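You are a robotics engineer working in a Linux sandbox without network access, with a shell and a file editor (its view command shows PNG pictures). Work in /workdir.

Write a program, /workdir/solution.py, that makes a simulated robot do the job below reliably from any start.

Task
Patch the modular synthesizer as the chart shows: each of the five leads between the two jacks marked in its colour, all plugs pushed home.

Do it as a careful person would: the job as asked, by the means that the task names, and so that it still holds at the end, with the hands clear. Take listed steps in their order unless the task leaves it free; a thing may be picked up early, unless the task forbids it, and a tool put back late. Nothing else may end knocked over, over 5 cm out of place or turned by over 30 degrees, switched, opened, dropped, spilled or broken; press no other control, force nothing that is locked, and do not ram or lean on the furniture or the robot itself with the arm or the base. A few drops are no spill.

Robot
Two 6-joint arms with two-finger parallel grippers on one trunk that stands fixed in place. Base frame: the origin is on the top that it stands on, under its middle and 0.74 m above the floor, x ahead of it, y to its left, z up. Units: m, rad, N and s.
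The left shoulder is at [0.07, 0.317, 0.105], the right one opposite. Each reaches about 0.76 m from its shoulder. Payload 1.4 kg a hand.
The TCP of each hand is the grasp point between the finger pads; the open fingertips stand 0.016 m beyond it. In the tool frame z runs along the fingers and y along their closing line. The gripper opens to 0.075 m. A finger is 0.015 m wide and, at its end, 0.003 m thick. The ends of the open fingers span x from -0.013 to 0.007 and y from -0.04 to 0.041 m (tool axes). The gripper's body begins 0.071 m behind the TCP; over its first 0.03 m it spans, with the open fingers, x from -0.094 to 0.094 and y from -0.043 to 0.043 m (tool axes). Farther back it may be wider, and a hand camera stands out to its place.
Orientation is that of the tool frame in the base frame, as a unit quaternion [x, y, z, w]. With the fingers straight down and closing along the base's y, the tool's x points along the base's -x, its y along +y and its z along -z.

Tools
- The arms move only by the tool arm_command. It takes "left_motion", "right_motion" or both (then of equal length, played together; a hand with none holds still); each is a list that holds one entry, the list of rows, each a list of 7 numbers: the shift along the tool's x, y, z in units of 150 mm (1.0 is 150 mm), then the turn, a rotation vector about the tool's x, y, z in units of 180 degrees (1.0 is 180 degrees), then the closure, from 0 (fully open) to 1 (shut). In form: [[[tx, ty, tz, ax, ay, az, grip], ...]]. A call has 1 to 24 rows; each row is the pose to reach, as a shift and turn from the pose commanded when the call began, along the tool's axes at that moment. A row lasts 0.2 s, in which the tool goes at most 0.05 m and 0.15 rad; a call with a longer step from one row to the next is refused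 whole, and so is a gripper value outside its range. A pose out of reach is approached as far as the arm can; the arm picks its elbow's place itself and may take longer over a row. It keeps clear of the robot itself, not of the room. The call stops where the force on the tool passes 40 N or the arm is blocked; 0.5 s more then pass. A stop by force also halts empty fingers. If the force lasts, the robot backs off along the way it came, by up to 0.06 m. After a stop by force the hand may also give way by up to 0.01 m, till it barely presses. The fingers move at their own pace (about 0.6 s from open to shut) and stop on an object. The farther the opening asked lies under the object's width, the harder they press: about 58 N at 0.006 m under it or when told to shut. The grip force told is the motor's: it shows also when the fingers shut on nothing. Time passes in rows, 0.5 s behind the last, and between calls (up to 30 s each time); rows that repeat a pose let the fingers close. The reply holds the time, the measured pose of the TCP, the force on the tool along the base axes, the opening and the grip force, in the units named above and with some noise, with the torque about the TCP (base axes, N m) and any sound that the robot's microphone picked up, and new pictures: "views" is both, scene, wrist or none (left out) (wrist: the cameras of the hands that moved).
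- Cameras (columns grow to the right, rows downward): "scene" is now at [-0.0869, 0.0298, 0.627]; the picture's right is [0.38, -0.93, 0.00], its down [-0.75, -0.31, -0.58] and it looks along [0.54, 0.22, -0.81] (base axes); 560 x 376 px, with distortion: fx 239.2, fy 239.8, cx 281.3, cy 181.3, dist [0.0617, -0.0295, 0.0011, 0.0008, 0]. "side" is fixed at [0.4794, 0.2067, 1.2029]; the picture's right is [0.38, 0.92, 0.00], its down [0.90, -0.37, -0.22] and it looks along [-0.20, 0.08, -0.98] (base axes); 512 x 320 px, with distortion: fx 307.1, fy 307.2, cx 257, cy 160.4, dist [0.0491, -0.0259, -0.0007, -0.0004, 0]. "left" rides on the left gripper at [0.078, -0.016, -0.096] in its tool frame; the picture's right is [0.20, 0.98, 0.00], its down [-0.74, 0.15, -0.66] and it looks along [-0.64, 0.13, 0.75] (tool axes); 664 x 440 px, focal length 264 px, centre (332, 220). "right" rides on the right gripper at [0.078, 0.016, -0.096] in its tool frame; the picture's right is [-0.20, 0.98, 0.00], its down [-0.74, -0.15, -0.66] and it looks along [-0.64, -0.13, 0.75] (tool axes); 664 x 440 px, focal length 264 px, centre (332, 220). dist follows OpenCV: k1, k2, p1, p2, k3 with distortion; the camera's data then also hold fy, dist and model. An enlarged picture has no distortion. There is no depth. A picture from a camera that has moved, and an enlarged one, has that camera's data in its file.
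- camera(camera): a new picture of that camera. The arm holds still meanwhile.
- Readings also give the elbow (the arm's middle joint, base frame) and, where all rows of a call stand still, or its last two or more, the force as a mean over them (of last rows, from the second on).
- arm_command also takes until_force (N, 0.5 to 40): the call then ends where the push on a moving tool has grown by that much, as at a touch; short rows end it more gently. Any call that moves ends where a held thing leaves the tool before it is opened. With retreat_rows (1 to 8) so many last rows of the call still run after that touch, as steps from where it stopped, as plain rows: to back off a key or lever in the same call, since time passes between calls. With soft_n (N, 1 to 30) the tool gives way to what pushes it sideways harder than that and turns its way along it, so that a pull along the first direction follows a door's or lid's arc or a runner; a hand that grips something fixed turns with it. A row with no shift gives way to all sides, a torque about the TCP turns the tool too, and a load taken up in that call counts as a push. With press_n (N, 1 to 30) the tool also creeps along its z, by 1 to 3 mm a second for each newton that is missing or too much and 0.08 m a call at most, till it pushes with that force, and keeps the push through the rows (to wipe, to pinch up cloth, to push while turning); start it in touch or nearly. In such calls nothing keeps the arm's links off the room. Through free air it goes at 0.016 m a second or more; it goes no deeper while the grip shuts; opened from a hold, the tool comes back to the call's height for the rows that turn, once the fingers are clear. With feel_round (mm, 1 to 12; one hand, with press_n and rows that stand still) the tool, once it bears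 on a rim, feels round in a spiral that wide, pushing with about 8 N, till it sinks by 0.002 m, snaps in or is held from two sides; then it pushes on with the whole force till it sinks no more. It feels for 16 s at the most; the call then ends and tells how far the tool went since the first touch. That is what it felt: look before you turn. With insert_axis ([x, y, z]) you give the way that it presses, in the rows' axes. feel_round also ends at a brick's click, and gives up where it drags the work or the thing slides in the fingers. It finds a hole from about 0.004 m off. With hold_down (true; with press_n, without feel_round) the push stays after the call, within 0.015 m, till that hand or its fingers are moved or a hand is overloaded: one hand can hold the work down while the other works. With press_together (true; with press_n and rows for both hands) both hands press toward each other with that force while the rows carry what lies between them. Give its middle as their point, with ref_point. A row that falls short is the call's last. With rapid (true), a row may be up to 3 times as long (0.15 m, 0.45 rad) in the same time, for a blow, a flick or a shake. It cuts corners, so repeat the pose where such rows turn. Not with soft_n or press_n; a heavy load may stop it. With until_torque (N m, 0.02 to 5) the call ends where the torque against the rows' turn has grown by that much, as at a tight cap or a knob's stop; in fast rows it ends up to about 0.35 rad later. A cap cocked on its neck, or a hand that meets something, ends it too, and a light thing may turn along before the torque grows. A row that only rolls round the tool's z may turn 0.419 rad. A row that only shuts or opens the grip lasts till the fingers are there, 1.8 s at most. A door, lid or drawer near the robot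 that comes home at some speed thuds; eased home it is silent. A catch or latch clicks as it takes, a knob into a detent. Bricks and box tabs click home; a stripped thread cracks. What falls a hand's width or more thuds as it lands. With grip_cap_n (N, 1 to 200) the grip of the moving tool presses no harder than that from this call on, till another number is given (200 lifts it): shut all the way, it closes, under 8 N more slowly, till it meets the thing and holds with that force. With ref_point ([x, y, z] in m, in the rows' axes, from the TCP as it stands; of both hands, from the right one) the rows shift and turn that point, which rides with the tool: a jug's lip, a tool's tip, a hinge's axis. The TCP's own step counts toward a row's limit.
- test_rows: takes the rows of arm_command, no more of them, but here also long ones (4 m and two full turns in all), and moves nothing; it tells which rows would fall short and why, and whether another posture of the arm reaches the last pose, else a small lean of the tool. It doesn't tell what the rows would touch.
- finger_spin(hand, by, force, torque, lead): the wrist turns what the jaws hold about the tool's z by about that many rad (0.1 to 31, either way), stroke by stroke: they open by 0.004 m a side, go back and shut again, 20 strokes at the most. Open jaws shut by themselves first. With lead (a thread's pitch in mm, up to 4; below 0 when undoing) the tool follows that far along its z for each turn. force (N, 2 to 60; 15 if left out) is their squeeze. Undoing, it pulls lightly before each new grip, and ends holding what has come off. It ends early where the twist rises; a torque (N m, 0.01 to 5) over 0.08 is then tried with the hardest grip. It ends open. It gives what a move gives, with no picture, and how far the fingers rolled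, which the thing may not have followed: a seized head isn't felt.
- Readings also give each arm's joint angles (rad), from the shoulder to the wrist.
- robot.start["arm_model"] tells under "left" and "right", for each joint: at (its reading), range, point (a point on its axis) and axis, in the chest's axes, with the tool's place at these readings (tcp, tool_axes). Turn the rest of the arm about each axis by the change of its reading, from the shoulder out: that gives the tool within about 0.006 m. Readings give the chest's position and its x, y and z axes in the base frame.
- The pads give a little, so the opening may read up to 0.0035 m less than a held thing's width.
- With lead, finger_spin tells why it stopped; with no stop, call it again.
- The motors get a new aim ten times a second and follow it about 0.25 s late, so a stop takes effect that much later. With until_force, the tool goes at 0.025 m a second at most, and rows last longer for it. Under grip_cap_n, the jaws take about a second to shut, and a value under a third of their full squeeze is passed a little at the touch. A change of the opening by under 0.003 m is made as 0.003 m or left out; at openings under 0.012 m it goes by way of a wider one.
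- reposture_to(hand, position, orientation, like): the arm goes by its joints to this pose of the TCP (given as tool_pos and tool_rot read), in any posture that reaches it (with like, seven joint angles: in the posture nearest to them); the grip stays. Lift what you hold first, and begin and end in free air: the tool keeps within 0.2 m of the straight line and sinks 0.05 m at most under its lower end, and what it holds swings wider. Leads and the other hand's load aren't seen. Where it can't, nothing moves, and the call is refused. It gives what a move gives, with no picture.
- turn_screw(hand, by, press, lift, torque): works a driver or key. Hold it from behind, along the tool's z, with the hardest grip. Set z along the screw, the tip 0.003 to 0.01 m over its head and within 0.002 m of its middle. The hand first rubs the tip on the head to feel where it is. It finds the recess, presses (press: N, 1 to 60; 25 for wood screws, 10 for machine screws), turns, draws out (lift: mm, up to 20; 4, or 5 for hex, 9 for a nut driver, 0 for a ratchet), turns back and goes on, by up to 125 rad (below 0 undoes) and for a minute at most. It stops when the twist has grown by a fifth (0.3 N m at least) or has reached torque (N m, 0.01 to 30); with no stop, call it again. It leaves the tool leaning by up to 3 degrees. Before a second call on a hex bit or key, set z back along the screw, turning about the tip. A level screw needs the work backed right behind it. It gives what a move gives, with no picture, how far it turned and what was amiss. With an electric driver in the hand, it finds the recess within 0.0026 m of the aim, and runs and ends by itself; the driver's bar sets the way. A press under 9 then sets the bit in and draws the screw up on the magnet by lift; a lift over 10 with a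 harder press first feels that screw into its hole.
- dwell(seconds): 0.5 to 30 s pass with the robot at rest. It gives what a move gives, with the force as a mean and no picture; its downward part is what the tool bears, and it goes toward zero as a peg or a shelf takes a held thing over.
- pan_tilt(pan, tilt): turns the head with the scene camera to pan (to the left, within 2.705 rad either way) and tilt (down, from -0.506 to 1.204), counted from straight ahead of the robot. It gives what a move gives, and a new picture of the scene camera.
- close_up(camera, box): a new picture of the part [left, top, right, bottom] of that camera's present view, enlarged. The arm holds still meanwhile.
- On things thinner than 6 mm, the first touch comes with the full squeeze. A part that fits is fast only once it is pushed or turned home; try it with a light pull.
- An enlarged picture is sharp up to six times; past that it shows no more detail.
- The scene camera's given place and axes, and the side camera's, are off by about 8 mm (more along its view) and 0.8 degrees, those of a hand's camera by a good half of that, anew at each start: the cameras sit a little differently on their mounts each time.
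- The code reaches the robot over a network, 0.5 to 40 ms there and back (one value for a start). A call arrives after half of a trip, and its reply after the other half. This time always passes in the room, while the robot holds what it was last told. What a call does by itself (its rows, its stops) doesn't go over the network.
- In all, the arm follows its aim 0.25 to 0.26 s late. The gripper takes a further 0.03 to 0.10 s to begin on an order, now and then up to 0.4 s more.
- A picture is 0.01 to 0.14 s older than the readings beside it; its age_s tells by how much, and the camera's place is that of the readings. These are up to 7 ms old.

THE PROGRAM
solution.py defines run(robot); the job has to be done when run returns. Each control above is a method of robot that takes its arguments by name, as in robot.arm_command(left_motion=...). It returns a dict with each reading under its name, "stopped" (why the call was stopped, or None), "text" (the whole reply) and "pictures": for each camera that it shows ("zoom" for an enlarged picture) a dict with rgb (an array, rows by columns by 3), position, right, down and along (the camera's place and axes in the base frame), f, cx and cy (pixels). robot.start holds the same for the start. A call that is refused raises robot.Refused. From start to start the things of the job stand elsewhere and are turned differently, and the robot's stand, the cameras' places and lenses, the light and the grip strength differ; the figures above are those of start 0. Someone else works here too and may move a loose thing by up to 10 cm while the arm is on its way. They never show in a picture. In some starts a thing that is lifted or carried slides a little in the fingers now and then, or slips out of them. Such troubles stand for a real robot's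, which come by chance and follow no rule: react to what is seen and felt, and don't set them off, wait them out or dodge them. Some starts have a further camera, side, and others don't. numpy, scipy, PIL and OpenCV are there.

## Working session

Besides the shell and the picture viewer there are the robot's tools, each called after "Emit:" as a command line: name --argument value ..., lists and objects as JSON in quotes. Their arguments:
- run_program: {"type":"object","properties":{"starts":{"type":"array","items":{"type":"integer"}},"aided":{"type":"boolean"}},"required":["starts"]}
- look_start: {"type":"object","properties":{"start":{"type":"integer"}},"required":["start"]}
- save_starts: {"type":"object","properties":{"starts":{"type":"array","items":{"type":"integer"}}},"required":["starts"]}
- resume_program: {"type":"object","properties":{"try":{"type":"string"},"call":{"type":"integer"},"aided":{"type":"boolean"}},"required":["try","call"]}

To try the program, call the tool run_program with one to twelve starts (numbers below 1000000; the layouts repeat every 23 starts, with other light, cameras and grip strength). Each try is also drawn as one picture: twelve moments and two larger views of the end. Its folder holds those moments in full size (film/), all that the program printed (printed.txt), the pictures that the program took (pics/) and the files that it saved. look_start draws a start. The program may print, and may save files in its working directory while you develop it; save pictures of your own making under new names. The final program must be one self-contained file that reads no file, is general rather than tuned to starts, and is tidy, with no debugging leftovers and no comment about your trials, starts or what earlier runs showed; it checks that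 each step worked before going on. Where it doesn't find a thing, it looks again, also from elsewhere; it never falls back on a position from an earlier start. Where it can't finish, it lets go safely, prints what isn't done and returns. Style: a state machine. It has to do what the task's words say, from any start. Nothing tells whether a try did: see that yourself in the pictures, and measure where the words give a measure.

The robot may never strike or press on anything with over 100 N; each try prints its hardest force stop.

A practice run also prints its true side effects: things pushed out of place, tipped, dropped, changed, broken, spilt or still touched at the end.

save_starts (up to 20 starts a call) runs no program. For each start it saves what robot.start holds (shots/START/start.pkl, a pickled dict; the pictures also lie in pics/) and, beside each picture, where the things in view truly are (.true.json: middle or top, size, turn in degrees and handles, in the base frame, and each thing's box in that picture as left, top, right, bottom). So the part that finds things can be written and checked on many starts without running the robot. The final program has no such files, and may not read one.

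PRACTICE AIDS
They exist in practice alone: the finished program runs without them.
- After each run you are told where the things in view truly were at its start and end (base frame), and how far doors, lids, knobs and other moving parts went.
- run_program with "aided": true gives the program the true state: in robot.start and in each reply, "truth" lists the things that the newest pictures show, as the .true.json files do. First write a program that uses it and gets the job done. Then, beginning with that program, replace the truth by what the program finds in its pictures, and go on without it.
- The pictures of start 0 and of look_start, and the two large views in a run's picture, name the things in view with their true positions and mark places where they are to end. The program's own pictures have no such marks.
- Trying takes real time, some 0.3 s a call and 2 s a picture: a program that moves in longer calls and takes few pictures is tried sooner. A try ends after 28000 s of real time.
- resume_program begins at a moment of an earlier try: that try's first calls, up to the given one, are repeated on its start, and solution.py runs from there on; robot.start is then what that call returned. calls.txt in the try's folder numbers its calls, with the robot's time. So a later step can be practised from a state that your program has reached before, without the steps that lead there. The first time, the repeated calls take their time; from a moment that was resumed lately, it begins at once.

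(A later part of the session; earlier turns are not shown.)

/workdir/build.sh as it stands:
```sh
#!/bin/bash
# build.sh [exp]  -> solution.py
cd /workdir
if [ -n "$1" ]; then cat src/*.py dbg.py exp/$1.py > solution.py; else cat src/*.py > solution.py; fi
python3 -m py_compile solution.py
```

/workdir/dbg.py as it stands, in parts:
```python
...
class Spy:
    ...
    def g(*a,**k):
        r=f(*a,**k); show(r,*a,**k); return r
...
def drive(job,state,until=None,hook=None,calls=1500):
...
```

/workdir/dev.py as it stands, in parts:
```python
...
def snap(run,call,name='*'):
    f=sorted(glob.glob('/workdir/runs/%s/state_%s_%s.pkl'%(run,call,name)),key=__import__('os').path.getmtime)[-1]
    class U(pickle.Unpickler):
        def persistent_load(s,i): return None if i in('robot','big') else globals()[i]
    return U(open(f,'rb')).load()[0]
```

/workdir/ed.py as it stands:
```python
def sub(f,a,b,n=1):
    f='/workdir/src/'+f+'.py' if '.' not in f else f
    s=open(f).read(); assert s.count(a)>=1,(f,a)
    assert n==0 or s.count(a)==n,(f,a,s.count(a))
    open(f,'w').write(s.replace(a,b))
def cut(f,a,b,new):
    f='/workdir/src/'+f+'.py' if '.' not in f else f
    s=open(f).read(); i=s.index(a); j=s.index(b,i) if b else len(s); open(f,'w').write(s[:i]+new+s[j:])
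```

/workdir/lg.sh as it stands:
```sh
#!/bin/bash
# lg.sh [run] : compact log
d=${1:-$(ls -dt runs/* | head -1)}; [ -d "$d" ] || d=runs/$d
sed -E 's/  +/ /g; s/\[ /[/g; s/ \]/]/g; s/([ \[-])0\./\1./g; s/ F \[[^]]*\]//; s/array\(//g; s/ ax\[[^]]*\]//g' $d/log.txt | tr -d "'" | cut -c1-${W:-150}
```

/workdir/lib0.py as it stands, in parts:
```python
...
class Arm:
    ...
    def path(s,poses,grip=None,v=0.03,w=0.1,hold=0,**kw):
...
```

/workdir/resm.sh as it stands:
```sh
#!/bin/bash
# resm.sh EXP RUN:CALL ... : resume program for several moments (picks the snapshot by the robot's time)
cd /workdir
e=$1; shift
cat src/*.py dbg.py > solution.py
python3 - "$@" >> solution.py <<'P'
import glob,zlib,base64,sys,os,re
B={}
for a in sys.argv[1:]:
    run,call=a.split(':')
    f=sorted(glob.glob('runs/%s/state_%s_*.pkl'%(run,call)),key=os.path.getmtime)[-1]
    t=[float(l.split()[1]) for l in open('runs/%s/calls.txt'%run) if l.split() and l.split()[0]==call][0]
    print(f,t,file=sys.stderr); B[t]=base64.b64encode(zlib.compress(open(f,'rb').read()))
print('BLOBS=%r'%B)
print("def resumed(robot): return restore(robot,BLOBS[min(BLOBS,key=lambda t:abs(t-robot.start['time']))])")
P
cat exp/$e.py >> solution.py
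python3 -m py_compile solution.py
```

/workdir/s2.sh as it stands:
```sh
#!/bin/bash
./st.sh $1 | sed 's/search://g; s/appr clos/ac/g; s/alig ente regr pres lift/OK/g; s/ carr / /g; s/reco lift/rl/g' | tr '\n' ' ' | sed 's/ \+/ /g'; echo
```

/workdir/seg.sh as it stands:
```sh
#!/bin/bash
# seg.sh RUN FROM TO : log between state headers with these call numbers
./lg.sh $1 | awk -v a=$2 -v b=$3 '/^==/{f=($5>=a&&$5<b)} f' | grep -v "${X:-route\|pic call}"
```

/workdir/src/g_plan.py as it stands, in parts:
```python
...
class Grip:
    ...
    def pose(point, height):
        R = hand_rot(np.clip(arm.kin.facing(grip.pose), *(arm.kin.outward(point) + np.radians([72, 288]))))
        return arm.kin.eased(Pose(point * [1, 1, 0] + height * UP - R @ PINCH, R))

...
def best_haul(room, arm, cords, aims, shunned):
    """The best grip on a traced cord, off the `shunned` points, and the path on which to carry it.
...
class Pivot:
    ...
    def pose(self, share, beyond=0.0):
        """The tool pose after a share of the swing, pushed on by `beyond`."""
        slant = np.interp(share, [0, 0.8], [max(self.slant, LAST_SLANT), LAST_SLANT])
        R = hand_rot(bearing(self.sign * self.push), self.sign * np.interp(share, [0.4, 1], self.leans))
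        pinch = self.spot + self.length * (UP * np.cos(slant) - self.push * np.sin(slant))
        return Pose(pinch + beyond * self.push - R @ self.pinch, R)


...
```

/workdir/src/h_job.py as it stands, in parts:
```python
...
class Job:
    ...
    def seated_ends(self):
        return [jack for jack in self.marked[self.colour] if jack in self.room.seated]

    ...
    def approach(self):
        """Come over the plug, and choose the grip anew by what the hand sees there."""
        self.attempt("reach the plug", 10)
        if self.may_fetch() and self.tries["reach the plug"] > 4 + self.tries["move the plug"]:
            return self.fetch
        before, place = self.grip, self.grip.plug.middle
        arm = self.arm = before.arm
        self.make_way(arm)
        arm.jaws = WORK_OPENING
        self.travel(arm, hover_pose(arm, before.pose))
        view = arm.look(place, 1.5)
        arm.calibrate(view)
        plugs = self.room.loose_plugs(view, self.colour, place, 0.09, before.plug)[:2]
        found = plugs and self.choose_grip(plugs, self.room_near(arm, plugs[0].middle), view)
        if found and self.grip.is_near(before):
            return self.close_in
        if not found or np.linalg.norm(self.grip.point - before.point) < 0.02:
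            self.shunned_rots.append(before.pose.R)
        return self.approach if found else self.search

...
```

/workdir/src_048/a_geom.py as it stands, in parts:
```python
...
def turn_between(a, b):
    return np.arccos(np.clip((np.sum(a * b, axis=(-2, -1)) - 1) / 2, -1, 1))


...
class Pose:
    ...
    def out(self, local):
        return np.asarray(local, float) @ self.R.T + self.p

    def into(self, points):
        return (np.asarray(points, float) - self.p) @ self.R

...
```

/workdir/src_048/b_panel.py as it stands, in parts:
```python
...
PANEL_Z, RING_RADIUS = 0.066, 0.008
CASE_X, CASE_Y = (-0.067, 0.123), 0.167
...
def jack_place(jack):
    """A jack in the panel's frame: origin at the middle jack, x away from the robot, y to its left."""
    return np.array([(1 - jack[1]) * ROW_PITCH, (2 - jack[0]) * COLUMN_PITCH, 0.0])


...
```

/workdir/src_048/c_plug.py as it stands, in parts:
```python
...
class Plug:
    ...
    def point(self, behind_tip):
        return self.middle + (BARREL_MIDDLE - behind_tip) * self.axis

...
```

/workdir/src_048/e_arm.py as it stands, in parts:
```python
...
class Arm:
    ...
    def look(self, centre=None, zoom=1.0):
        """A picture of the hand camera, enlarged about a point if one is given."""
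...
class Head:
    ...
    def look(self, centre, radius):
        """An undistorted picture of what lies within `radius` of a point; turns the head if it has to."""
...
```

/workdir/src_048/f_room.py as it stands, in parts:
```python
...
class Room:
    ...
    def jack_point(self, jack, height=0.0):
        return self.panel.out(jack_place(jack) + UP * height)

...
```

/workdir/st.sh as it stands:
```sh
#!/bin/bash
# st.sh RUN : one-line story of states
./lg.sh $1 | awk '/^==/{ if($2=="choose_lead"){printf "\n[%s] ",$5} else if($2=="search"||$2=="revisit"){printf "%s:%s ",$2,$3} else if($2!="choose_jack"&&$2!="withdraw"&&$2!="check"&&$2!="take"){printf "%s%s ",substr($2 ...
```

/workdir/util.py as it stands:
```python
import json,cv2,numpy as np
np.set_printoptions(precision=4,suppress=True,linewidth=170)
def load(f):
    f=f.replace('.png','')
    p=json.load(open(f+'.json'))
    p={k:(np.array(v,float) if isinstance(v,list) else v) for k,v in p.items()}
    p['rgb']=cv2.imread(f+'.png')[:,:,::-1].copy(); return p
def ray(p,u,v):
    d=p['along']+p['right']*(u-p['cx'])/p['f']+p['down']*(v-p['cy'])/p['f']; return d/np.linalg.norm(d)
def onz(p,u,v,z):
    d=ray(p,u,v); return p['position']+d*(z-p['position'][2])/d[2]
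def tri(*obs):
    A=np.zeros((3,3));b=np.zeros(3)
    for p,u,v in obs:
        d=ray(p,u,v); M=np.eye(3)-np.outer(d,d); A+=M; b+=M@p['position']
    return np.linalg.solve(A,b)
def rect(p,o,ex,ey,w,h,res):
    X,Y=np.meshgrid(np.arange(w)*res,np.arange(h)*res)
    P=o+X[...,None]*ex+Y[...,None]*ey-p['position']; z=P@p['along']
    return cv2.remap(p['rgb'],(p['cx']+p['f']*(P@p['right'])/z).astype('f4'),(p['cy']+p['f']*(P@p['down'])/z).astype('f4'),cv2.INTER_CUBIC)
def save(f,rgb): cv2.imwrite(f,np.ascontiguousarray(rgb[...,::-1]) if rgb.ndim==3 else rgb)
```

```bash
cd /workdir; cat > /tmp/e2.py <<'E'
exec(open('/workdir/ed.py').read())
sub('h_job','if not found or np.linalg.norm(self.grip.point - before.point) < 0.02:','if not found or turn_between(self.grip.pose.R, before.pose.R) > 0.6:')
E
python3 /tmp/e2.py; ./build.sh; cat t60.py; cat > t65.py <<'E'
from dev import *
import glob,time
for run,call in (('048_start99',1293),('048_start97',637),('048_start111',706)):
    job=snap(run,call,'fetch'); room=job.room; arm=job.left
    jack=job.seated_ends()[0]
    for f in sorted(glob.glob('runs/%s/cords_*.pkl'%run),key=os.path.getmtime)[:3]:
        cords=pickle.load(open(f,'rb'))
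        if len(cords)!=len(room.seated): continue
        side = np.sign(jack_place(jack)[1] + 0.4 * room.panel.into(cords[jack][-1])[1])
        place = room.panel.out([0.0, side * (CASE_Y + 0.06), -PANEL_Z])
        print(f,'place',place.round(3),'top',cords[jack][0].round(3),'end',cords[jack][-1].round(3),len(cords[jack]))
        tried=[]
        for n in range(3):
            t=time.time(); g,way=best_haul(room,arm,cords,{jack:partial(dragging_goals,room,place)},tried)
            if not g: print('  none'); break
            k=np.argmin(np.linalg.norm(cords[jack]-g.point,axis=1))
            print('  k',k,g.point.round(3),'->',way[-1].p.round(3),'%.1fs'%(time.time()-t)); tried.append(g.point)
E
python3 t65.py
```

```text
from dev import *
from t56 import plot,BGR
T=pickle.load(open('v/traces.pkl','rb')); ims=[]
for cords,(src,c,n) in zip(T,(('038_start41',1315,'finish'),('038_start43',725,'search'))):
    job=snap(src,c,n); job.hauls=Counter(); job.missed_points=[]; job.trace_cords=lambda d:(print('dir',d),cords)[1]; room=job.room
    for rep in range(3):
        t=time.time(); s=job.tidy() if n=='finish' else job.fetch(); g=job.grip
        print(s.__name__,'%.1fs'%(time.time()-t),g.point,g.plug.axis,g.gaps,g.pose.R[:,2],np.degrees(bearing(g.pose.R[:,0])),g.afloat(room))
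        if rep==0:
            for p in job.haul_way: print('   ',p.out(PINCH).round(3),p.R[:,2].round(2),int(np.degrees(job.left.kin.facing(p))))
        ex=[];cl={}
        for j,path in cords.items():
            col=room.seated[j]; ex+=[(a,b,BGR[col]) for a,b in zip(path,path[1:])]
        P=[g.point]+[p.out(PINCH) for p in job.haul_way]
        ex+=[(a,b,(255,255,255)) for a,b in zip(P,P[1:])]
        ex+=[(p.out(PINCH),p.out(PINCH+[0.01,0,0]),(255,255,0)) for p in job.haul_way]
        ims.append(plot(cl,room,'',ex)); job.missed_points.append(g.point)
cv2.imwrite('v/a.png',mont(ims,3,0.6))Traceback (most recent call last):
  File "/workdir/t65.py", line 6, in <module>
    for f in sorted(glob.glob('runs/%s/cords_*.pkl'%run),key=os.path.getmtime)[:3]:
                                                             ^^
NameError: name 'os' is not defined. Did you mean: 'ps'? Or did you forget to import 'os'?
```

```bash
cd /workdir; sed -i 's/import glob,time/import glob,time,os/' t65.py; python3 t65.py
```

```text
runs/048_start97/cords_686.pkl place [0.216 0.522 0.   ] top [0.211 0.357 0.111] end [0.325 0.438 0.106] 49
  k 39 [0.349 0.416 0.149] -> [0.21  0.523 0.198] 0.6s
  k 33 [0.358 0.393 0.174] -> [0.211 0.491 0.186] 0.6s
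  k 39 [0.349 0.416 0.149] -> [0.21  0.523 0.198] 0.6s
runs/048_start111/cords_750.pkl place [0.185 0.43  0.   ] top [0.198 0.266 0.111] end [0.253 0.379 0.061] 61
  k 39 [0.337 0.337 0.141] -> [0.16  0.401 0.238] 1.1s
  k 39 [0.337 0.337 0.141] -> [0.16  0.401 0.238] 1.2s
  k 33 [0.34  0.319 0.171] -> [0.197 0.415 0.153] 1.1s
```

```bash
cd /workdir; for s in 97 111 99; do ./lg.sh 048_start$s | grep "^ haul\|^ cords" | cut -c1-220; done; ls runs/048_start99/cords*; grep -n "CORD_STEP" src/ff_cord.py | head -2; cat src/ff_cord.py
```

```text
 cords y(1, 2) n4 r0.120 y(2, 1) n3 r0.149 g(1, 1) n49 r0.161 p(2, 2) n34 r0.076 p(3, 2) n34 r0.100
 haul ([.349, .416, .149]), [-.31, .55, -.78]), [14., 14.]), [.19, -.03, -.98]), 125, 15, [.21 , .523, .198]), 127)
 cords y(1, 2) n4 r0.117 g(4, 0) n4 r0.227 y(2, 1) n2 r0.149 g(1, 1) n34 r0.160 b(3, 0) n34 r0.108 r(0, 2) n13 r0.162 p(2, 2) n34 r0.081 r(1, 0) n4 r0
 cords y(1, 2) n3 r0.101 y(2, 1) n3 r0.172 g(1, 1) n61 r0.142 p(2, 2) n34 r0.094 p(3, 2) n3 r0.189
 haul ([.337, .337, .141]), [-.41, .47, -.78]), [14., 14.]), [.18, -.21, -.96]), 131, 22, [.136, .392, .238]), 128)
 cords y(1, 2) n3 r0.099 g(4, 0) n34 r0.208 y(2, 1) n3 r0.171 g(1, 1) n34 r0.142 b(3, 0) n34 r0.242 r(0, 2) n34 r0.092 p(2, 2) n34 r0.092 r(1, 0) n34 
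 cords y(1, 2) n33 r0.094 g(4, 0) n34 r0.238 y(2, 1) n34 r0.156 g(1, 1) n33 r0.151 b(3, 0) n53 r0.230 p(2, 2) n34 r0.167 r(1, 0) n57 r0.189 p(3, 2) n3
 haul ([.303, .226, .13]), [.99, -.1 , -.13]), [14., 14.]), [.14, -. , -.99]), 178, 7, [.275, .221, .16]), 178)
 cords y(1, 2) n32 r0.094 g(4, 0) n34 r0.236 y(2, 1) n34 r0.156 g(1, 1) n33 r0.151 b(3, 0) n52 r0.230 p(2, 2) n34 r0.168 r(1, 0) n48 r0.187 p(3, 2) n3
 haul ([.301, .221, .129]), [.93, -.2 , -.31]), [14., 14.]), [.14, -.02, -.99]), 171, 7, [.273, .223, .16]), 171)
 cords y(1, 2) n32 r0.095 g(4, 0) n34 r0.235 y(2, 1) n33 r0.156 g(1, 1) n33 r0.151 b(3, 0) n52 r0.230 p(2, 2) n34 r0.168 r(1, 0) n43 r0.187 p(3, 2) n3
 haul ([.299, .219, .128]), [.85, -.27, -.45]), [14., 14.]), [.14, -.03, -.99]), 166, 7, [.273, .223, .16]), 166)
 cords y(1, 2) n32 r0.095 g(4, 0) n34 r0.237 y(2, 1) n32 r0.156 g(1, 1) n33 r0.151 b(3, 0) n52 r0.230 p(2, 2) n34 r0.166 r(1, 0) n38 r0.186 p(3, 2) n3
 haul ([.266, .225, .139]), [.99, -.11, -.04]), [14., 14.]), [.14, -.01, -.99]), 177, 7, [.249, .225, .14]), 177)
 cords y(1, 2) n4 r0.114 g(4, 0) n34 r0.236 y(2, 1) n32 r0.155 g(1, 1) n34 r0.150 b(3, 0) n53 r0.230 p(2, 2) n34 r0.166 r(1, 0) n30 r0.186 p(3, 2) n34
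 haul ([.337, .175, .078]), [.2 , -.71, -.67]), [14., 14.]), [.15, -.12, -.98]), -83, 25, [.2 , .336, .147]), -83)
 cords y(1, 2) n4 r0.114 g(4, 0) n34 r0.236 y(2, 1) n32 r0.155 g(1, 1) n33 r0.151 b(3, 0) n53 r0.231 p(2, 2) n34 r0.166 r(1, 0) n30 r0.186 p(3, 2) n34
 haul ([.337, .176, .077]), [.21, -.74, -.64]), [14., 14.]), [.16, -.12, -.98]), -83, 25, [.2 , .336, .147]), -83)
 cords y(1, 2) n33 r0.094 g(4, 0) n34 r0.237 y(2, 1) n34 r0.156 g(1, 1) n33 r0.151 b(3, 0) n53 r0.231 p(2, 2) n34 r0.165 r(1, 0) n34 r0.187 p(3, 2) n3
 haul ([.337, .175, .076]), [.17, -.66, -.73]), [14., 14.]), [.15, -.12, -.98]), -85, 24, [.2 , .334, .147]), -85)
runs/048_start99/cords_1331.pkl
runs/048_start99/cords_1447.pkl
runs/048_start99/cords_1562.pkl
runs/048_start99/cords_1764.pkl
runs/048_start99/cords_1945.pkl
runs/048_start99/cords_2123.pkl
runs/048_start99/cords_2239.pkl
6:CORD_STEP = 0.006
36:    paths, gains = starts + np.outer([-CORD_STEP, 0], UP), np.zeros((len(starts), 1))


# ------------------------------------------------------------------ tracing cords

# A cord is traced in steps of this length, each of which may bend aside in these ways.
CORD_STEP = 0.006
BENDS = np.array([size * heading(turn)[:2] for size, count in ((0, 1), (0.22, 6), (0.48, 10), (0.8, 12))
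                  for turn in np.linspace(0, 2 * np.pi, count, endpoint=False)])
# The outline (x, y, z) of the nearly shut fingers in the tool frame.
SHUT_FINGERS = [(x, side * y, z) for x, y, z in ((0.0, 0.01, 0.016), (0.012, 0.04, -0.07), (-0.03, 0.045, -0.09)) for side in (-1, 1)]


class CordView:
    """A hand's picture as evidence of where cords run; `panel` is where that picture shows the panel."""

    def __init__(self, room, arm, view, panel):
        self.room, self.view = room, view
        self.members = {colour: cv2.GaussianBlur(member, (0, 0), 1.0) for colour, member in colour_maps(view).items()}
        self.bare = 1 - np.minimum(cv2.dilate(sum(self.members.values()), np.ones((3, 3))), 1)
        cv2.fillConvexPoly(self.bare, cv2.convexHull(view.project((view.pose * arm.mount.inverse()).out(SHUT_FINGERS)).astype(np.int32)), 0)
        view.pose = room.panel * panel.inverse() * view.pose

    def support(self, colour, points, ways):
        """How much the picture speaks for a cord through these points, or against it."""
        view, member = self.view, self.members[colour]
        across = np.cross(ways, unit(points - view.pose.p))
        middle, *flanks = (view.project(points + k * 0.005 * unit(across)) for k in (0, -1, 1))
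        ridge = view.sample(member, middle) - 0.45 * sum(view.sample(member, flank) for flank in flanks)
        hidden = (points[..., 2] < PANEL_Z) & self.room.in_sight(view.pose.p, points, PANEL_Z)
        return (ridge * np.linalg.norm(across, axis=-1) - 0.25 * view.sample(self.bare, middle)) * view.inside(middle) * ~hidden


def traced_cord(room, views, jack, length):
    """Points along the cord of a seated plug, as far as the views bear them out; found by a beam search."""
    starts = room.jack_point(jack, PLUG_LENGTH - SHAFT_LENGTH) + grid(*[[-0.002, 0, 0.002]] * 2).reshape(-1, 1, 3)
    paths, gains = starts + np.outer([-CORD_STEP, 0], UP), np.zeros((len(starts), 1))
    for _ in range(int(length / CORD_STEP)):
        way = unit(paths[:, -1] - paths[:, -2])
        side = unit(np.cross(way, [0.6, 0.7, 0.4]))
        ways = unit(way[:, None] + BENDS @ np.stack([side, np.cross(way, side)], 1))
        points = paths[:, -1:] + CORD_STEP * ways
        support = np.mean([view.support(room.seated[jack], points, ways) for view in views], axis=0)
        again = np.linalg.norm(points[:, :, None] - paths[:, None, :-3], axis=3).min(axis=2, initial=1.0) < 0.005
        sunk = np.minimum(room.case_distance(points), points[..., 2]) < -0.003
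        gain = gains[:, -1:] + support * ~again - 0.12 - 0.4 * np.sum(BENDS ** 2, axis=1) - sunk
        order = np.argsort(-gain, axis=None)
        cells = np.round(np.concatenate([points / 0.003, ways / 0.4], 2).reshape(-1, 6)[order])
        i, j = np.unravel_index(order[np.sort(np.unique(cells, axis=0, return_index=True)[1])[:300]], gain.shape)
        paths, gains = np.concatenate([paths[i], points[i, j, None]], 1), np.c_[gains[i], gain[i, j]]
    return paths[0, 1:2 + gains[0].argmax()]
```

```bash
cd /workdir; W=200 ./seg.sh 048_start99 1945 2010 | cut -c1-150 | head -70; python3 - <<'E'
import pickle,numpy as np
np.set_printoptions(precision=3,suppress=True,linewidth=200)
for n in (1331,1945,2239):
    print(pickle.load(open('/workdir/runs/048_start99/cords_%d.pkl'%n,'rb'))[(1,0)][::3].T)
E
```

```text
== haul red call 1945 t1996
 l T t2008.5 p [.334 .179 .228] z [.29 -.14 -.94] f-84 err [2.2 -1.6 -1.7] o .0329 .0
 l T t2009.2 p [.335 .18 .208] z [.26 -.14 -.96] f-84 err [2.2 -.7 -1.9] o .0329 .1
 l T t2009.9 p [.336 .181 .189] z [.23 -.13 -.97] f-83 err [3.8 .8 -.6] o .0329 .0
 l T t2010.6 p [.332 .181 .169] z [.19 -.13 -.97] f-83 err [1.9 .3 -.3] o .0329 .0
 l T t2011.3 p [.328 .181 .148] z [.16 -.12 -.98] f-83 err [2. -.7 -.6] o .0329 .1
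 panel [.1938 .1504 .0668] [-.1 -.2 3.2] 3
 l t2013.4 p [.337 .175 .11] z [.16 -.12 -.98] f-81 err [2.4 1.4 1.8] o .0329 .0
 l t2014.1 p [.337 .171 .105] z [.16 -.11 -.98] f-81 err [2.5 .1 -.4] o .0329 .0
 l t2015.2 p [.34 .169 .084] z [.16 -.12 -.98] f-81 err [1.8 .6 .3] o .0329 .0
 l t2016.6 p [.339 .17 .083] z [.16 -.12 -.98] f-81 err [1.2 1.4 -1.] o .0 41.7
 l t2017.5 p [.339 .17 .083] z [.16 -.12 -.98] f-81 err [1.3 1.5 -1.] o .0241 .0
== lift_clear red call 1956 t2018
 l T t2018.5 p [.338 .17 .103] z [.16 -.11 -.98] f-89 err [.3 1.8 -1.4] o .0241 .2
 l T t2019.2 p [.338 .17 .121] z [.15 -.11 -.98] f-89 err [. 1. -3.3] o .0241 .1
 l T t2019.9 p [.339 .169 .142] z [.15 -.11 -.98] f-89 err [1.1 .4 -2.3] o .0241 .2
 l T t2020.7 p [.34 .168 .163] z [.16 -.11 -.98] f-89 err [1.8 -.4 -1.5] o .0241 .0
 l T t2021.4 p [.339 .169 .183] z [.16 -.11 -.98] f-89 err [1.1 .7 -1.6] o .0241 .1
 l T t2022.1 p [.338 .17 .202] z [.16 -.11 -.98] f-89 err [.6 .8 -2.] o .0241 .0
== choose_lead red call 1963 t2022
== search red call 1963 t2022
 lookout [.18 .39 .] [.21 .39 .13]
 l T t2024.4 p [.327 .274 .228] z [.29 -.07 -.95] f-67 err [3.7 -.1 -.8] o .0241 .0
 l T t2026.6 p [.258 .364 .169] z [.22 -.04 -.97] f-35 err [2.4 -.8 -1.1] o .0241 .0
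 l T t2027.5 p [.239 .377 .154] z [.21 -.04 -.98] f-27 err [4.1 .2 -1.1] o .0241 .0
 l T t2028.2 p [.229 .382 .146] z [.2 -.04 -.98] f-23 err [3.4 .9 -1.2] o .0241 .1
 l T t2028.9 p [.217 .384 .138] z [.2 -.04 -.98] f-19 err [1.9 -.4 -1.3] o .0241 .0
 l T t2029.6 p [.208 .388 .131] z [.2 -.04 -.98] f-15 err [1.9 .9 .3] o .0241 .1
 loose []
 grip False
 lookout [.18 .39 .] [.18 .41 .13]
 l T t2031.2 p [.21 .39 .154] z [.26 .03 -.97] f-16 err [1.5 -.6 -2.9] o .0241 .0
 l T t2032.9 p [.203 .366 .193] z [.33 .17 -.93] f-44 err [3.1 -1. -.2] o .0241 .1
 l T t2033.8 p [.197 .359 .185] z [.31 .16 -.94] f-56 err [2.6 -.3 .1] o .0241 .0
 l T t2034.7 p [.19 .352 .176] z [.29 .15 -.94] f-68 err [3.5 -.8 -.4] o .0241 .1
 l T t2035.6 p [.182 .348 .17] z [.27 .15 -.95] f-81 err [3.2 -.8 .2] o .0241 .1
 l T t2036.5 p [.172 .345 .162] z [.25 .14 -.96] f-94 err [3.1 -1.1 -1.1] o .0241 .0
 l T t2037.5 p [.163 .345 .156] z [.23 .14 -.96] f-107 err [2.2 -1.1 -.8] o .0241 .0
 l T t2038.4 p [.154 .347 .152] z [.21 .13 -.97] f-121 err [2.2 -1.3 .2] o .0241 .0
 l T t2039.3 p [.146 .352 .146] z [.19 .13 -.97] f-135 err [1.4 -1.1 -1.1] o .0241 .0
 l T t2040.2 p [.14 .358 .144] z [.17 .13 -.98] f-149 err [1.7 -.9 -.6] o .0241 .0
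 l T t2041.1 p [.137 .365 .142] z [.15 .13 -.98] f-162 err [2. -1.5 .9] o .0241 .1
 l T t2042.0 p [.134 .373 .138] z [.13 .14 -.98] f-176 err [1.1 -.9 -1.3] o .0241 .1
 l T t2043.0 p [.136 .381 .138] z [.11 .14 -.98] f170 err [2.1 -1.6 -.7] o .0241 .1
 l T t2043.9 p [.14 .388 .137] z [.08 .15 -.98] f157 err [3.1 -2.2 -.] o .0241 .1
 l T t2044.8 p [.144 .396 .136] z [.07 .16 -.98] f144 err [1.5 -1. -.7] o .0241 .0
 l T t2045.8 p [.151 .401 .133] z [.05 .17 -.98] f131 err [1.9 -1. -2.2] o .0241 .1
 l T t2046.7 p [.161 .405 .133] z [.04 .18 -.98] f117 err [2.7 -.9 -1.2] o .0241 .1
 l T t2047.6 p [.169 .407 .131] z [.02 .2 -.98] f104 err [1.1 -1.1 -2.] o .0241 .1
 l T t2048.5 p [.18 .406 .13] z [.01 .21 -.98] f90 err [1.6 -.5 -.9] o .0241 .1
 loose [red [.3349 .3467 .0066] dir75 pitch95 s1.00]
 grip False
 lookout [.24 .39 .] [.2 .37 .12]
 l T t2050.6 p [.177 .406 .129] z [-.01 .19 -.98] f101 err [.5 -1.6 -1.7] o .0241 .1
 l T t2051.6 p [.176 .405 .129] z [-.01 .17 -.99] f113 err [1.2 -1.1 -1.8] o .0241 .1
 l T t2052.5 p [.175 .403 .128] z [-.01 .14 -.99] f125 err [.9 -.6 -2.2] o .0241 .1
 l T t2053.4 p [.176 .398 .128] z [-.01 .12 -.99] f136 err [.8 -.9 -1.4] o .0241 .0
 l T t2054.3 p [.177 .394 .126] z [-.01 .1 -.99] f148 err [.1 -.3 -2.] o .0241 .0
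 l T t2055.2 p [.18 .389 .125] z [-.01 .07 -1.] f159 err [.2 -.3 -1.8] o .0241 .1
 l T t2056.1 p [.186 .384 .125] z [-.01 .05 -1.] f171 err [.3 .5 -.7] o .0241 .0
 l T t2057.0 p [.194 .378 .124] z [-. .03 -1.] f-176 err [1.5 . -.5] o .0241 .1
 l T t2057.9 p [.202 .372 .122] z [-. -. -1.] f-164 err [1.2 -1. -1.6] o .0241 .0
 loose [red [.3326 .3487 .0067] dir67 pitch113 s0.92, red [.3951 .4252 .027] dir15 pitch125 s0.50]
 grip (left, False, .016, [2.0, 9.0], red [.3951 .4252 .027] dir15 pitch125 s0.50, [.49, -.39, -.77]), -101)
 cpu 5
== approach red call 2000 t2058
 l T t2062.0 p [.203 .373 .141] z [.02 .02 -1.] f-164 err [1.3 -.2 -1.] o .0329 .0
 l T t2062.7 p [.202 .372 .158] z [.05 .02 -1.] f-164 err [1.1 -.6 -1.9] o .0329 .1
 l T t2063.4 p [.21 .376 .159] z [.04 .02 -1.] f-164 err [-.5 -1.6 -2.] o .0329 .0
 l T t2064.1 p [.219 .382 .158] z [.02 .01 -1.] f-164 err [-.6 -.7 -2.7] o .0329 .0
[[0.232 0.236 0.251 0.268 0.286 0.303 0.321 0.339 0.356 0.372 0.38  0.374 0.366 0.357 0.349 0.342 0.34  0.337 0.334]
 [0.221 0.222 0.225 0.227 0.228 0.226 0.227 0.226 0.224 0.216 0.202 0.193 0.197 0.207 0.218 0.231 0.244 0.26  0.277]
 [0.111 0.128 0.136 0.136 0.134 0.13  0.129 0.127 0.122 0.119 0.111 0.097 0.082 0.071 0.06  0.049 0.037 0.029 0.026]]
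[[0.23  0.233 0.247 0.264 0.28  0.291 0.304 0.317 0.33  0.337]
 [0.225 0.222 0.225 0.225 0.219 0.212 0.204 0.197 0.188 0.175]
 [0.111 0.129 0.138 0.135 0.128 0.116 0.106 0.097 0.088 0.078]]
[[0.23  0.235 0.249 0.266 0.281 0.293 0.305 0.318 0.33  0.337 0.336 0.325]
 [0.223 0.222 0.224 0.225 0.219 0.212 0.206 0.199 0.188 0.175 0.165 0.165]
 [0.111 0.128 0.137 0.134 0.127 0.115 0.104 0.094 0.086 0.076 0.061 0.047]]
```

```bash
cd /workdir; sed -i 's/if len(cords)!=len(room.seated): continue/if jack not in cords or (len(cords)>6)!=(len(room.seated)>6): continue/; s/key=os.path.getmtime)\[:3\]/key=lambda f:int(f.split("_")[-1][:-4]))/' t65.py; python3 t65.py
```

```text
runs/048_start99/cords_1331.pkl place [0.185 0.387 0.   ] top [0.232 0.221 0.111] end [0.333 0.289 0.023] 57
  k 15 [0.303 0.226 0.13 ] -> [0.204 0.267 0.147] 2.8s
  k 9 [0.268 0.227 0.136] -> [0.217 0.242 0.134] 2.7s
  k 15 [0.303 0.226 0.13 ] -> [0.204 0.267 0.147] 2.5s
runs/048_start99/cords_1447.pkl place [0.185 0.387 0.   ] top [0.23  0.223 0.111] end [0.326 0.24  0.039] 48
  k 15 [0.301 0.221 0.129] -> [0.202 0.269 0.147] 4.2s
  k 9 [0.266 0.225 0.137] -> [0.215 0.244 0.134] 4.1s
  k 15 [0.301 0.221 0.129] -> [0.202 0.269 0.147] 3.9s
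runs/048_start99/cords_1562.pkl place [0.185 0.387 0.   ] top [0.23  0.223 0.111] end [0.323 0.212 0.047] 43
  k 15 [0.299 0.219 0.128] -> [0.202 0.269 0.147] 4.3s
  k 9 [0.266 0.226 0.138] -> [0.215 0.244 0.134] 4.3s
  k 15 [0.299 0.219 0.128] -> [0.202 0.269 0.147] 4.1s
runs/048_start99/cords_1764.pkl place [0.185 0.387 0.   ] top [0.23  0.225 0.111] end [0.324 0.185 0.048] 38
  k 15 [0.297 0.215 0.127] -> [0.202 0.272 0.147] 3.3s
  k 9 [0.266 0.225 0.139] -> [0.215 0.247 0.134] 3.5s
  k 15 [0.297 0.215 0.127] -> [0.202 0.272 0.147] 3.3s
runs/048_start99/cords_1945.pkl place [0.185 0.387 0.   ] top [0.23  0.225 0.111] end [0.338 0.167 0.069] 30
  k 27 [0.337 0.175 0.078] -> [0.2   0.336 0.147] 0.1s
  k 27 [0.337 0.175 0.078] -> [0.2   0.336 0.147] 0.1s
  k 27 [0.337 0.175 0.078] -> [0.2   0.336 0.147] 0.2s
runs/048_start99/cords_2123.pkl place [0.185 0.387 0.   ] top [0.23  0.225 0.111] end [0.338 0.167 0.069] 30
  k 27 [0.337 0.176 0.077] -> [0.2   0.336 0.147] 0.1s
  k 27 [0.337 0.176 0.077] -> [0.2   0.336 0.147] 0.1s
  k 27 [0.337 0.176 0.077] -> [0.2   0.336 0.147] 0.2s
runs/048_start99/cords_2239.pkl place [0.185 0.387 0.   ] top [0.23  0.223 0.111] end [0.325 0.165 0.047] 34
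  k 27 [0.337 0.175 0.076] -> [0.2   0.334 0.147] 0.9s
  k 27 [0.337 0.175 0.076] -> [0.2   0.334 0.147] 0.9s
  k 27 [0.337 0.175 0.076] -> [0.2   0.334 0.147] 0.9s
runs/048_start97/cords_686.pkl place [0.216 0.522 0.   ] top [0.211 0.357 0.111] end [0.325 0.438 0.106] 49
  k 39 [0.349 0.416 0.149] -> [0.21  0.523 0.198] 0.6s
  k 33 [0.358 0.393 0.174] -> [0.211 0.491 0.186] 0.6s
  k 39 [0.349 0.416 0.149] -> [0.21  0.523 0.198] 0.6s
runs/048_start111/cords_750.pkl place [0.185 0.43  0.   ] top [0.198 0.266 0.111] end [0.253 0.379 0.061] 61
  k 39 [0.337 0.337 0.141] -> [0.16  0.401 0.238] 1.0s
  k 39 [0.337 0.337 0.141] -> [0.16  0.401 0.238] 1.2s
  k 33 [0.34  0.319 0.171] -> [0.197 0.415 0.153] 1.1s
```

```bash
cd /workdir; ./s2.sh 048_start99; ./s2.sh 048_start105; ls runs/048_start99/state_6[4-9]*; ls runs/038_start35/state_* | wc -l; ./s2.sh 038_start35; cat exp/haul.py
```

```text
surv [5] yellow ac lay_18 ac turn46 turn63 take70 OK [98] yellow ac turn114 turn134 take151 OK [183] purple ac lay_195 ac turn220 turn242 take258 OK [295] purple ac turn312 turn342 take368 OK [400] green ac turn422 turn449 take465 OK [495] green ac turn517 turn550 take567 OK [598] blue ac lay_616 ac turn660 turn683 <<SNAG>> reco <<SNAG>> rl <<SNAG>> shed lift [709] insp [740] blue ac turn766 turn791 <<SNAG>> reco <<SNAG>> rl <<SNAG>> shed <<SNAG>> shed lift [822] insp [834] blue ac ac turn871 turn913 take930 OK [959] blue ac lay_985 ac turn1030 turn1063 take1077 alig ente feel back take1094 alig ente regr pres free lift [1155] red ac turn1185 turn1211 take1227 OK [1261] red fetc haul lift [1354] red fetc haul lift [1470] red fetc haul lift [1586] red appr red appr red appr appr red appr fetc haul lift [1788] red appr red ac appr red appr red appr fetc haul lift [1963] red appr red appr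 red appr red appr appr fetc haul lift [2142] red fetc haul lift [2258] red appr red appr appr red ac appr red appr ac appr appr red <<no plug found that can be ta>> rl [2587] insp [2590] red <<no plug found that can be ta>> rl [2680] insp [2683] revisit:blue regr pres lift [2715] red <<no plug found that can be ta>> reco 
surv [4] yellow ac lay_16 ac turn44 turn64 take70 OK [101] yellow ac turn117 turn142 take160 OK [190] purple ac turn211 turn237 take253 OK [284] purple ac lay_300 appr purple ac turn326 turn348 turn366 take398 OK [431] green ac turn452 turn480 take496 OK [527] green ac turn557 turn580 take596 OK [628] blue ac turn644 turn673 <<SNAG>> reco <<SNAG>> rl <<SNAG>> shed lift [695] insp [728] blue ac turn748 turn773 take788 OK [820] blue ac turn837 turn870 take887 OK [918] red ac turn938 turn957 take972 OK [1001] red appr red ac ac turn1054 turn1078 take1094 OK [1129] insp [1141] tidy fini 
runs/048_start99/state_642_approach.pkl
runs/048_start99/state_650_close_in.pkl
runs/048_start99/state_654_take.pkl
runs/048_start99/state_659_choose_jack.pkl
runs/048_start99/state_660_turn_plug.pkl
runs/048_start99/state_683_carry.pkl
runs/048_start99/state_683_turn_plug.pkl
runs/048_start99/state_686_recover.pkl
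runs/048_start99/state_691_recover.pkl
runs/048_start99/state_693_lift_clear.pkl
runs/048_start99/state_698_shed.pkl
209
surv [4] yellow ac lay_16 ac turn43 turn59 take65 OK [92] yellow ac turn107 turn125 take142 OK [171] purple ac lay_185 ac turn224 turn245 take260 OK [293] purple ac turn318 turn344 take375 OK [406] green ac turn428 turn457 take471 OK [501] green ac turn530 turn552 take570 OK [606] blue ac turn626 turn661 <<SNAG>> reco <<SNAG>> rl <<SNAG>> shed lift [686] insp [719] blue ac turn739 turn759 take772 OK [807] blue ac turn837 turn866 take881 OK [913] red ac turn934 turn956 take969 OK [1008] red ac turn1035 turn1057 take1072 OK [1103] insp [1118] fini 
def run(robot):
    job,state=resumed(robot)
    def pics(j,n):
        if n in('haul','lift_clear'): j.left.look(); j.head.look(j.room.jack_point((0,1),0.0),0.22)
    if state.__name__=='finish': drive(job,job.tidy,hook=pics,calls=500,until=lambda j,n:j.snags>3)
    else: job.tries["reach the plug"]=5; drive(job,job.fetch,hook=pics,calls=500,until=lambda j,n: n=='take' and j.held is not None or j.snags>3)
```

```bash
cd /workdir; cat > exp/pv.py <<'E'
def run(robot):
    job,state=resumed(robot)
    def pics(j,n):
        if n in('haul','lift_clear','turn_plug'): j.head.look(j.room.jack_point((2,1),0.0),0.26)
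    if state.__name__=='turn_plug': drive(job,state,hook=pics,calls=200,until=lambda j,n: n in('take_aim','inspect'))
    else: drive(job,state,hook=pics,calls=600,until=lambda j,n: n=='take' and j.held is not None or j.snags>3)
E
./resm.sh pv 048_start105:644 048_start99:660 048_start99:1293
```

```text
runs/048_start105/state_644_turn_plug.pkl 628.3
runs/048_start99/state_660_turn_plug.pkl 677.9
runs/048_start99/state_1293_fetch.pkl 1313.7
```

Emit:
resume_program --try "048_start105" --call 644

```text
start 105: the program ran to its end; ended at 681 s after 65 calls; force stops 0; side effects: ms blue lead a is still touched; ms blue lead is still touched; picture: runs/049_start105/film.png
truly, at the start (base frame, m): red patch lead middle [0.214, 0.688, 0.003]; red patch plug middle [0.293, 0.591, 0.007], turned -148.0 degrees; red patch plug middle [0.259, 0.571, 0.007], turned -147.0 degrees; yellow patch lead middle [0.269, -0.306, 0.003]; yellow patch plug middle [0.231, -0.186, 0.007], turned 9.0 degrees; yellow patch plug middle [0.272, -0.181, 0.007], turned 9.0 degrees; green patch lead middle [0.463, 0.672, 0.003]; green patch plug middle [0.432, 0.551, 0.007], turned 158.0 degrees; green patch plug middle [0.395, 0.567, 0.007], turned 159.0 degrees; blue patch lead middle [0.224, -0.186, 0.003]; blue patch plug middle [0.248, -0.064, 0.007], turned -19.0 degrees; blue patch plug middle [0.286, -0.077, 0.007], turned -17.0 degrees; purple patch lead middle [0.489, -0.137, 0.003]; purple patch plug middle [0.406, -0.043, 0.007], turned 46.0 degrees; purple patch plug middle [0.439, -0.022, 0.007], turned 32.0 degrees; modular synthesizer middle [0.252, 0.274, 0.04], turned -89.0 degrees
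truly, at the end (base frame, m): red patch lead middle [0.214, 0.688, 0.003]; red patch plug middle [0.293, 0.591, 0.007], turned 30.0 degrees; red patch plug middle [0.259, 0.571, 0.007], turned -150.0 degrees; yellow patch lead middle [0.242, 0.344, 0.119]; yellow patch plug middle [0.181, 0.335, 0.074], turned 113.0 degrees; yellow patch plug middle [0.226, 0.274, 0.074], turned -63.0 degrees; green patch lead middle [0.219, 0.217, 0.152]; green patch plug middle [0.225, 0.335, 0.074], turned 59.0 degrees; green patch plug middle [0.271, 0.15, 0.074], turned -34.0 degrees; blue patch lead middle [0.237, 0.126, 0.109]; blue patch plug middle [0.265, 0.212, 0.125], turned -87.0 degrees; blue patch plug middle [0.335, 0.05, 0.008], turned 66.0 degrees; purple patch lead middle [0.23, 0.274, 0.109]; purple patch plug middle [0.182, 0.273, 0.074], turned -69.0 degrees; purple patch plug middle [0.183, 0.211, 0.074], turned -46.0 degrees; modular synthesizer middle [0.252, 0.274, 0.04], turned -89.0 degrees
truly, parts that move: middle fret slides from 0 (shut) to 2 (open) mm: 0 at the start, 0 to 0 on the way, 0 at the end
seated 6 home 6 hitches 0
```

```bash
cd /workdir; ./lg.sh 049_start105 | grep -v "route\|pic call" | sed -n '26,75p' | cut -c1-140
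```

```text
 l t650.1 p [.23 .086 .092] z [. -.24 -.97] f89 err [2.7 -7. .5] o .0134 5.4
 l t651.5 p [.23 .089 .092] z [. -.02 -1.] f89 err [2.3 -6.9 -1.9] o .0134 5.3
 l t652.4 p [.23 .089 .091] z [. .09 -1.] f89 err [2.6 -5.6 -3.9] o .0134 5.2
 held blue [-.0025 -.0005 .0155] dir1 pitch8 s0.91 tip [.0044 -.0003 .0625]
 l t653.5 p [.23 .089 .09] z [-. .09 -1.] f89 err [2.8 -5.6 -4.] o .0124 57.4
 l t654.5 p [.231 .081 .088] z [-.01 .12 -.99] f88 err [3.4 2.7 -6.6] o .0124 56.7
 l T t655.2 p [.23 .076 .087] z [-.01 .04 -1.] f89 err [3.5 -.2 -2.7] o .0124 57.0
 l T t655.9 p [.228 .073 .084] z [-.01 -.04 -1.] f90 err [1.5 .5 -2.1] o .0124 57.0
 l T t656.6 p [.227 .07 .083] z [-.02 -.12 -.99] f91 err [1.1 .8 -1.2] o .0124 56.9
 l T t657.3 p [.226 .066 .08] z [-.02 -.2 -.98] f91 err [-. .7 -1.7] o .0124 56.7
 l T t658.0 p [.225 .064 .079] z [-.01 -.27 -.96] f91 err [-1.1 2. -1.3] o .0124 56.8
 l T t658.7 p [.227 .06 .079] z [-.01 -.35 -.94] f91 err [-.1 1.7 -1.3] o .0124 56.5
 l T t659.4 p [.227 .058 .08] z [-.01 -.42 -.91] f90 err [.4 2.7 -1.1] o .0124 56.7
 l T t660.1 p [.227 .054 .08] z [.01 -.49 -.87] f89 err [-.3 1.7 -1.5] o .0124 57.1
 l T t660.9 p [.228 .038 .08] z [. -.49 -.87] f90 err [-1. 3.9 -3.3] o .0124 56.8
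 l T t661.6 p [.228 .018 .08] z [. -.49 -.87] f90 err [-1.1 3. -3.6] o .0124 57.0
 l T t662.4 p [.228 -.001 .081] z [. -.49 -.87] f90 err [-1. 2.6 -2.6] o .0124 57.1
 l T t663.1 p [.226 -.02 .08] z [. -.49 -.87] f90 err [-.9 3.4 -2.] o .0124 56.7
 held blue [-.0035 -. .019] dir1 pitch10 s0.96 tip [.0053 .0002 .0657]
== turn_plug blue call 686 t663
 stance (3, 0) r0.222 pitch10 .21 87
 stance (3, 0) r0.222 pitch7 .21 87
== carry blue call 687 t663
 l T t664.8 p [.23 -.026 .094] z [. -.5 -.87] f90 err [. 1.7 -1.4] o .0124 57.4
 l T t665.5 p [.231 -.03 .107] z [. -.49 -.87] f90 err [-1.3 1.5 -1.3] o .0124 56.9
 l T t666.2 p [.234 -.033 .12] z [. -.5 -.87] f90 err [.3 1.5 -1.3] o .0124 57.1
 l T t666.9 p [.235 -.034 .133] z [-. -.49 -.87] f90 err [-.6 2.3 -1.8] o .0124 56.9
 l T t667.6 p [.237 -.035 .146] z [. -.49 -.87] f90 err [.3 3.2 -1.9] o .0124 57.3
 l T t668.3 p [.237 -.037 .159] z [. -.49 -.87] f90 err [-.6 2.7 -1.6] o .0124 57.8
 l T t669.0 p [.238 -.038 .172] z [. -.49 -.87] f90 err [.7 2.4 -1.6] o .0124 56.7
 l T t669.7 p [.239 -.037 .185] z [. -.49 -.87] f90 err [1.1 2.9 -2.1] o .0124 56.9
 l T t670.5 p [.237 -.038 .199] z [. -.5 -.87] f90 err [.1 1. -1.] o .0124 57.3
 l T t671.2 p [.236 -.036 .211] z [. -.5 -.87] f90 err [-.7 1.8 -1.2] o .0124 56.8
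 l T t672.3 p [.232 -.028 .245] z [. -.49 -.87] f90 err [-. 3. -3.] o .0124 56.9
 l T t673.4 p [.241 . .27] z [.03 -.49 -.87] f88 err [-1.1 -1. -3.4] o .0124 57.5
 l T t674.5 p [.271 .076 .279] z [.15 -.47 -.87] f85 err [-.9 -.8 -1.7] o .0124 57.4
 l T t675.6 p [.278 .15 .277] z [.25 -.41 -.88] f82 err [-2.7 -1. -2.3] o .0124 57.1
 l T t676.7 p [.27 .216 .267] z [.34 -.34 -.88] f81 err [-2. -1. -2.8] o .0124 56.9
 l T t677.4 p [.272 .217 .248] z [.27 -.31 -.91] f82 err [-1.9 1.5 -1.] o .0124 56.5
 l T t678.1 p [.274 .217 .229] z [.2 -.28 -.94] f84 err [-1.5 1.1 -.4] o .0124 57.1
 l T t678.8 p [.273 .216 .21] z [.12 -.24 -.96] f85 err [-.9 .3 .2] o .0124 56.6
 l T t679.5 p [.272 .216 .191] z [.04 -.21 -.98] f86 err [-.3 -.6 -.5] o .0124 57.0
 l t680.6 p [.271 .217 .153] z [-.01 -.18 -.98] f87 err [-.9 . 1.1] o .0124 57.1
== take_aim blue call 707 t681
 held blue [-.0033 .0001 .019] dir1 pitch10 s0.96 tip [.0057 .0005 .0656]
 panel [.2385 .2745 .0663] [.4 -1.1 -4.5] 5
```

Emit:
resume_program --try "048_start99" --call 660

```text
start 99: the program ran to its end; ended at 729 s after 64 calls; force stops 0; side effects: ms blue lead b is still touched; ms blue lead is still touched; picture: runs/050_start99/film.png
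truly, at the start (base frame, m): red patch lead middle [0.255, 0.749, 0.003]; red patch plug middle [0.299, 0.631, 0.007], turned -167.0 degrees; red patch plug middle [0.259, 0.623, 0.007], turned -167.0 degrees; yellow patch lead middle [0.287, -0.311, 0.003]; yellow patch plug middle [0.268, -0.187, 0.007], turned 1.0 degrees; yellow patch plug middle [0.308, -0.188, 0.007], turned 1.0 degrees; green patch lead middle [0.379, 0.635, 0.003]; green patch plug middle [0.441, 0.527, 0.007], turned -157.0 degrees; green patch plug middle [0.404, 0.512, 0.007], turned -157.0 degrees; blue patch lead middle [0.371, -0.306, 0.003]; blue patch plug middle [0.351, -0.183, 0.007], turned 2.0 degrees; blue patch plug middle [0.391, -0.183, 0.007], turned 2.0 degrees; purple patch lead middle [0.432, -0.246, 0.003]; purple patch plug middle [0.434, -0.121, 0.007], turned -8.0 degrees; purple patch plug middle [0.473, -0.129, 0.007], turned -9.0 degrees; modular synthesizer middle [0.224, 0.198, 0.04], turned -91.0 degrees
truly, at the end (base frame, m): red patch lead middle [0.255, 0.749, 0.003]; yellow patch lead middle [0.203, 0.269, 0.112]; yellow patch plug middle [0.155, 0.262, 0.074], turned -178.0 degrees; yellow patch plug middle [0.198, 0.199, 0.074], turned -77.0 degrees; green patch lead middle [0.189, 0.145, 0.154]; green patch plug middle [0.199, 0.261, 0.074], turned 43.0 degrees; green patch plug middle [0.239, 0.074, 0.074], turned 111.0 degrees; blue patch lead middle [0.191, 0.054, 0.168]; blue patch plug middle [0.182, 0.007, 0.028], turned -67.0 degrees; blue patch plug middle [0.24, 0.139, 0.128], turned -94.0 degrees; purple patch lead middle [0.214, 0.18, 0.13]; purple patch plug middle [0.154, 0.2, 0.074], turned -166.0 degrees; purple patch plug middle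 [0.153, 0.138, 0.074], turned -82.0 degrees; modular synthesizer middle [0.224, 0.198, 0.04], turned -91.0 degrees; patch chart middle [0.423, 0.21, 0.144], turned -89.0 degrees; guitar neck middle [0.565, 0.25, 0.133], turned 90.0 degrees
seated 6 home 6 hitches 0
```

Emit:
resume_program --try "048_start99" --call 1293

```text
start 99: the program crashed; ended at 1960 s after 601 calls; force stops 0; side effects: none; picture: runs/051_start99/film.png
truly, at the start (base frame, m): red patch lead middle [0.255, 0.749, 0.003]; red patch plug middle [0.299, 0.631, 0.007], turned -167.0 degrees; red patch plug middle [0.259, 0.623, 0.007], turned -167.0 degrees; yellow patch lead middle [0.287, -0.311, 0.003]; yellow patch plug middle [0.268, -0.187, 0.007], turned 1.0 degrees; yellow patch plug middle [0.308, -0.188, 0.007], turned 1.0 degrees; green patch lead middle [0.379, 0.635, 0.003]; green patch plug middle [0.441, 0.527, 0.007], turned -157.0 degrees; green patch plug middle [0.404, 0.512, 0.007], turned -157.0 degrees; blue patch lead middle [0.371, -0.306, 0.003]; blue patch plug middle [0.351, -0.183, 0.007], turned 2.0 degrees; blue patch plug middle [0.391, -0.183, 0.007], turned 2.0 degrees; purple patch lead middle [0.432, -0.246, 0.003]; purple patch plug middle [0.434, -0.121, 0.007], turned -8.0 degrees; purple patch plug middle [0.473, -0.129, 0.007], turned -9.0 degrees; modular synthesizer middle [0.224, 0.198, 0.04], turned -91.0 degrees
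truly, at the end (base frame, m): red patch lead middle [0.299, 0.223, 0.071]; red patch plug middle [0.333, 0.352, 0.007], turned -15.0 degrees; red patch plug middle [0.233, 0.22, 0.074], turned 16.0 degrees; yellow patch lead middle [0.192, 0.228, 0.113]; yellow patch plug middle [0.145, 0.219, 0.074], turned -178.0 degrees; yellow patch plug middle [0.19, 0.157, 0.074], turned -72.0 degrees; green patch lead middle [0.195, 0.094, 0.116]; green patch plug middle [0.189, 0.219, 0.074], turned 46.0 degrees; green patch plug middle [0.235, 0.034, 0.074], turned 114.0 degrees; blue patch lead middle [0.18, 0.062, 0.098]; blue patch plug middle [0.234, 0.096, 0.074], turned 83.0 degrees; blue patch plug middle [0.191, 0.033, 0.077], turned 111.0 degrees; purple patch lead middle [0.207, 0.133, 0.109]; purple patch plug middle [0.146, 0.157, 0.074], turned -163.0 degrees; purple patch plug middle [0.146, 0.095, 0.074], turned -77.0 degrees; patch chart middle [0.423, 0.21, 0.144], turned -89.0 degrees
Traceback (most recent call last):
  File "solution.py", line 2579, in run
    else: drive(job,state,hook=pics,calls=600,until=lambda j,n: n=='take' and j.held is not None or j.snags>3)
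          ~~~~~^^^^^^^^^^^^^^^^^^^^^^^^^^^^^^^^^^^^^^^^^^^^^^^^^^^^^^^^^^^^^^^^^^^^^^^^^^^^^^^^^^^^^^^^^^^^^^^
  File "solution.py", line 2543, in drive
    try: state=state()
               ~~~~~^^
  File "solution.py", line 2050, in haul
    self.take_cord()
    ~~~~~~~~~~~~~~^^
  File "solution.py", line 1792, in take_cord
    arm.go(arm.corrected(low), step=0.015)
    ~~~~~~^^^^^^^^^^^^^^^^^^^^^^^^^^^^^^^^
  File "solution.py", line 956, in go
    self.follow([pose], **options)
    ~~~~~~~~~~~^^^^^^^^^^^^^^^^^^^
  File "solution.py", line 2501, in g
    r=f(*a,**k); show(r,*a,**k); return r
  File "solution.py", line 937, in follow
    self.absorb(self.robot.arm_command(**self.motion(rows[k:k + 24]), **options))
                ~~~~~~~~~~~~~~~~~~~~~~^^^^^^^^^^^^^^^^^^^^^^^^^^^^^^^^^^^^^^^^^^
  File "solution.py", line 2491, in f
    if _N[0]>_LIMIT[0]: raise SystemError('call budget')
                        ^^^^^^^^^^^^^^^^^^^^^^^^^^^^^^^^
SystemError: call budget
```

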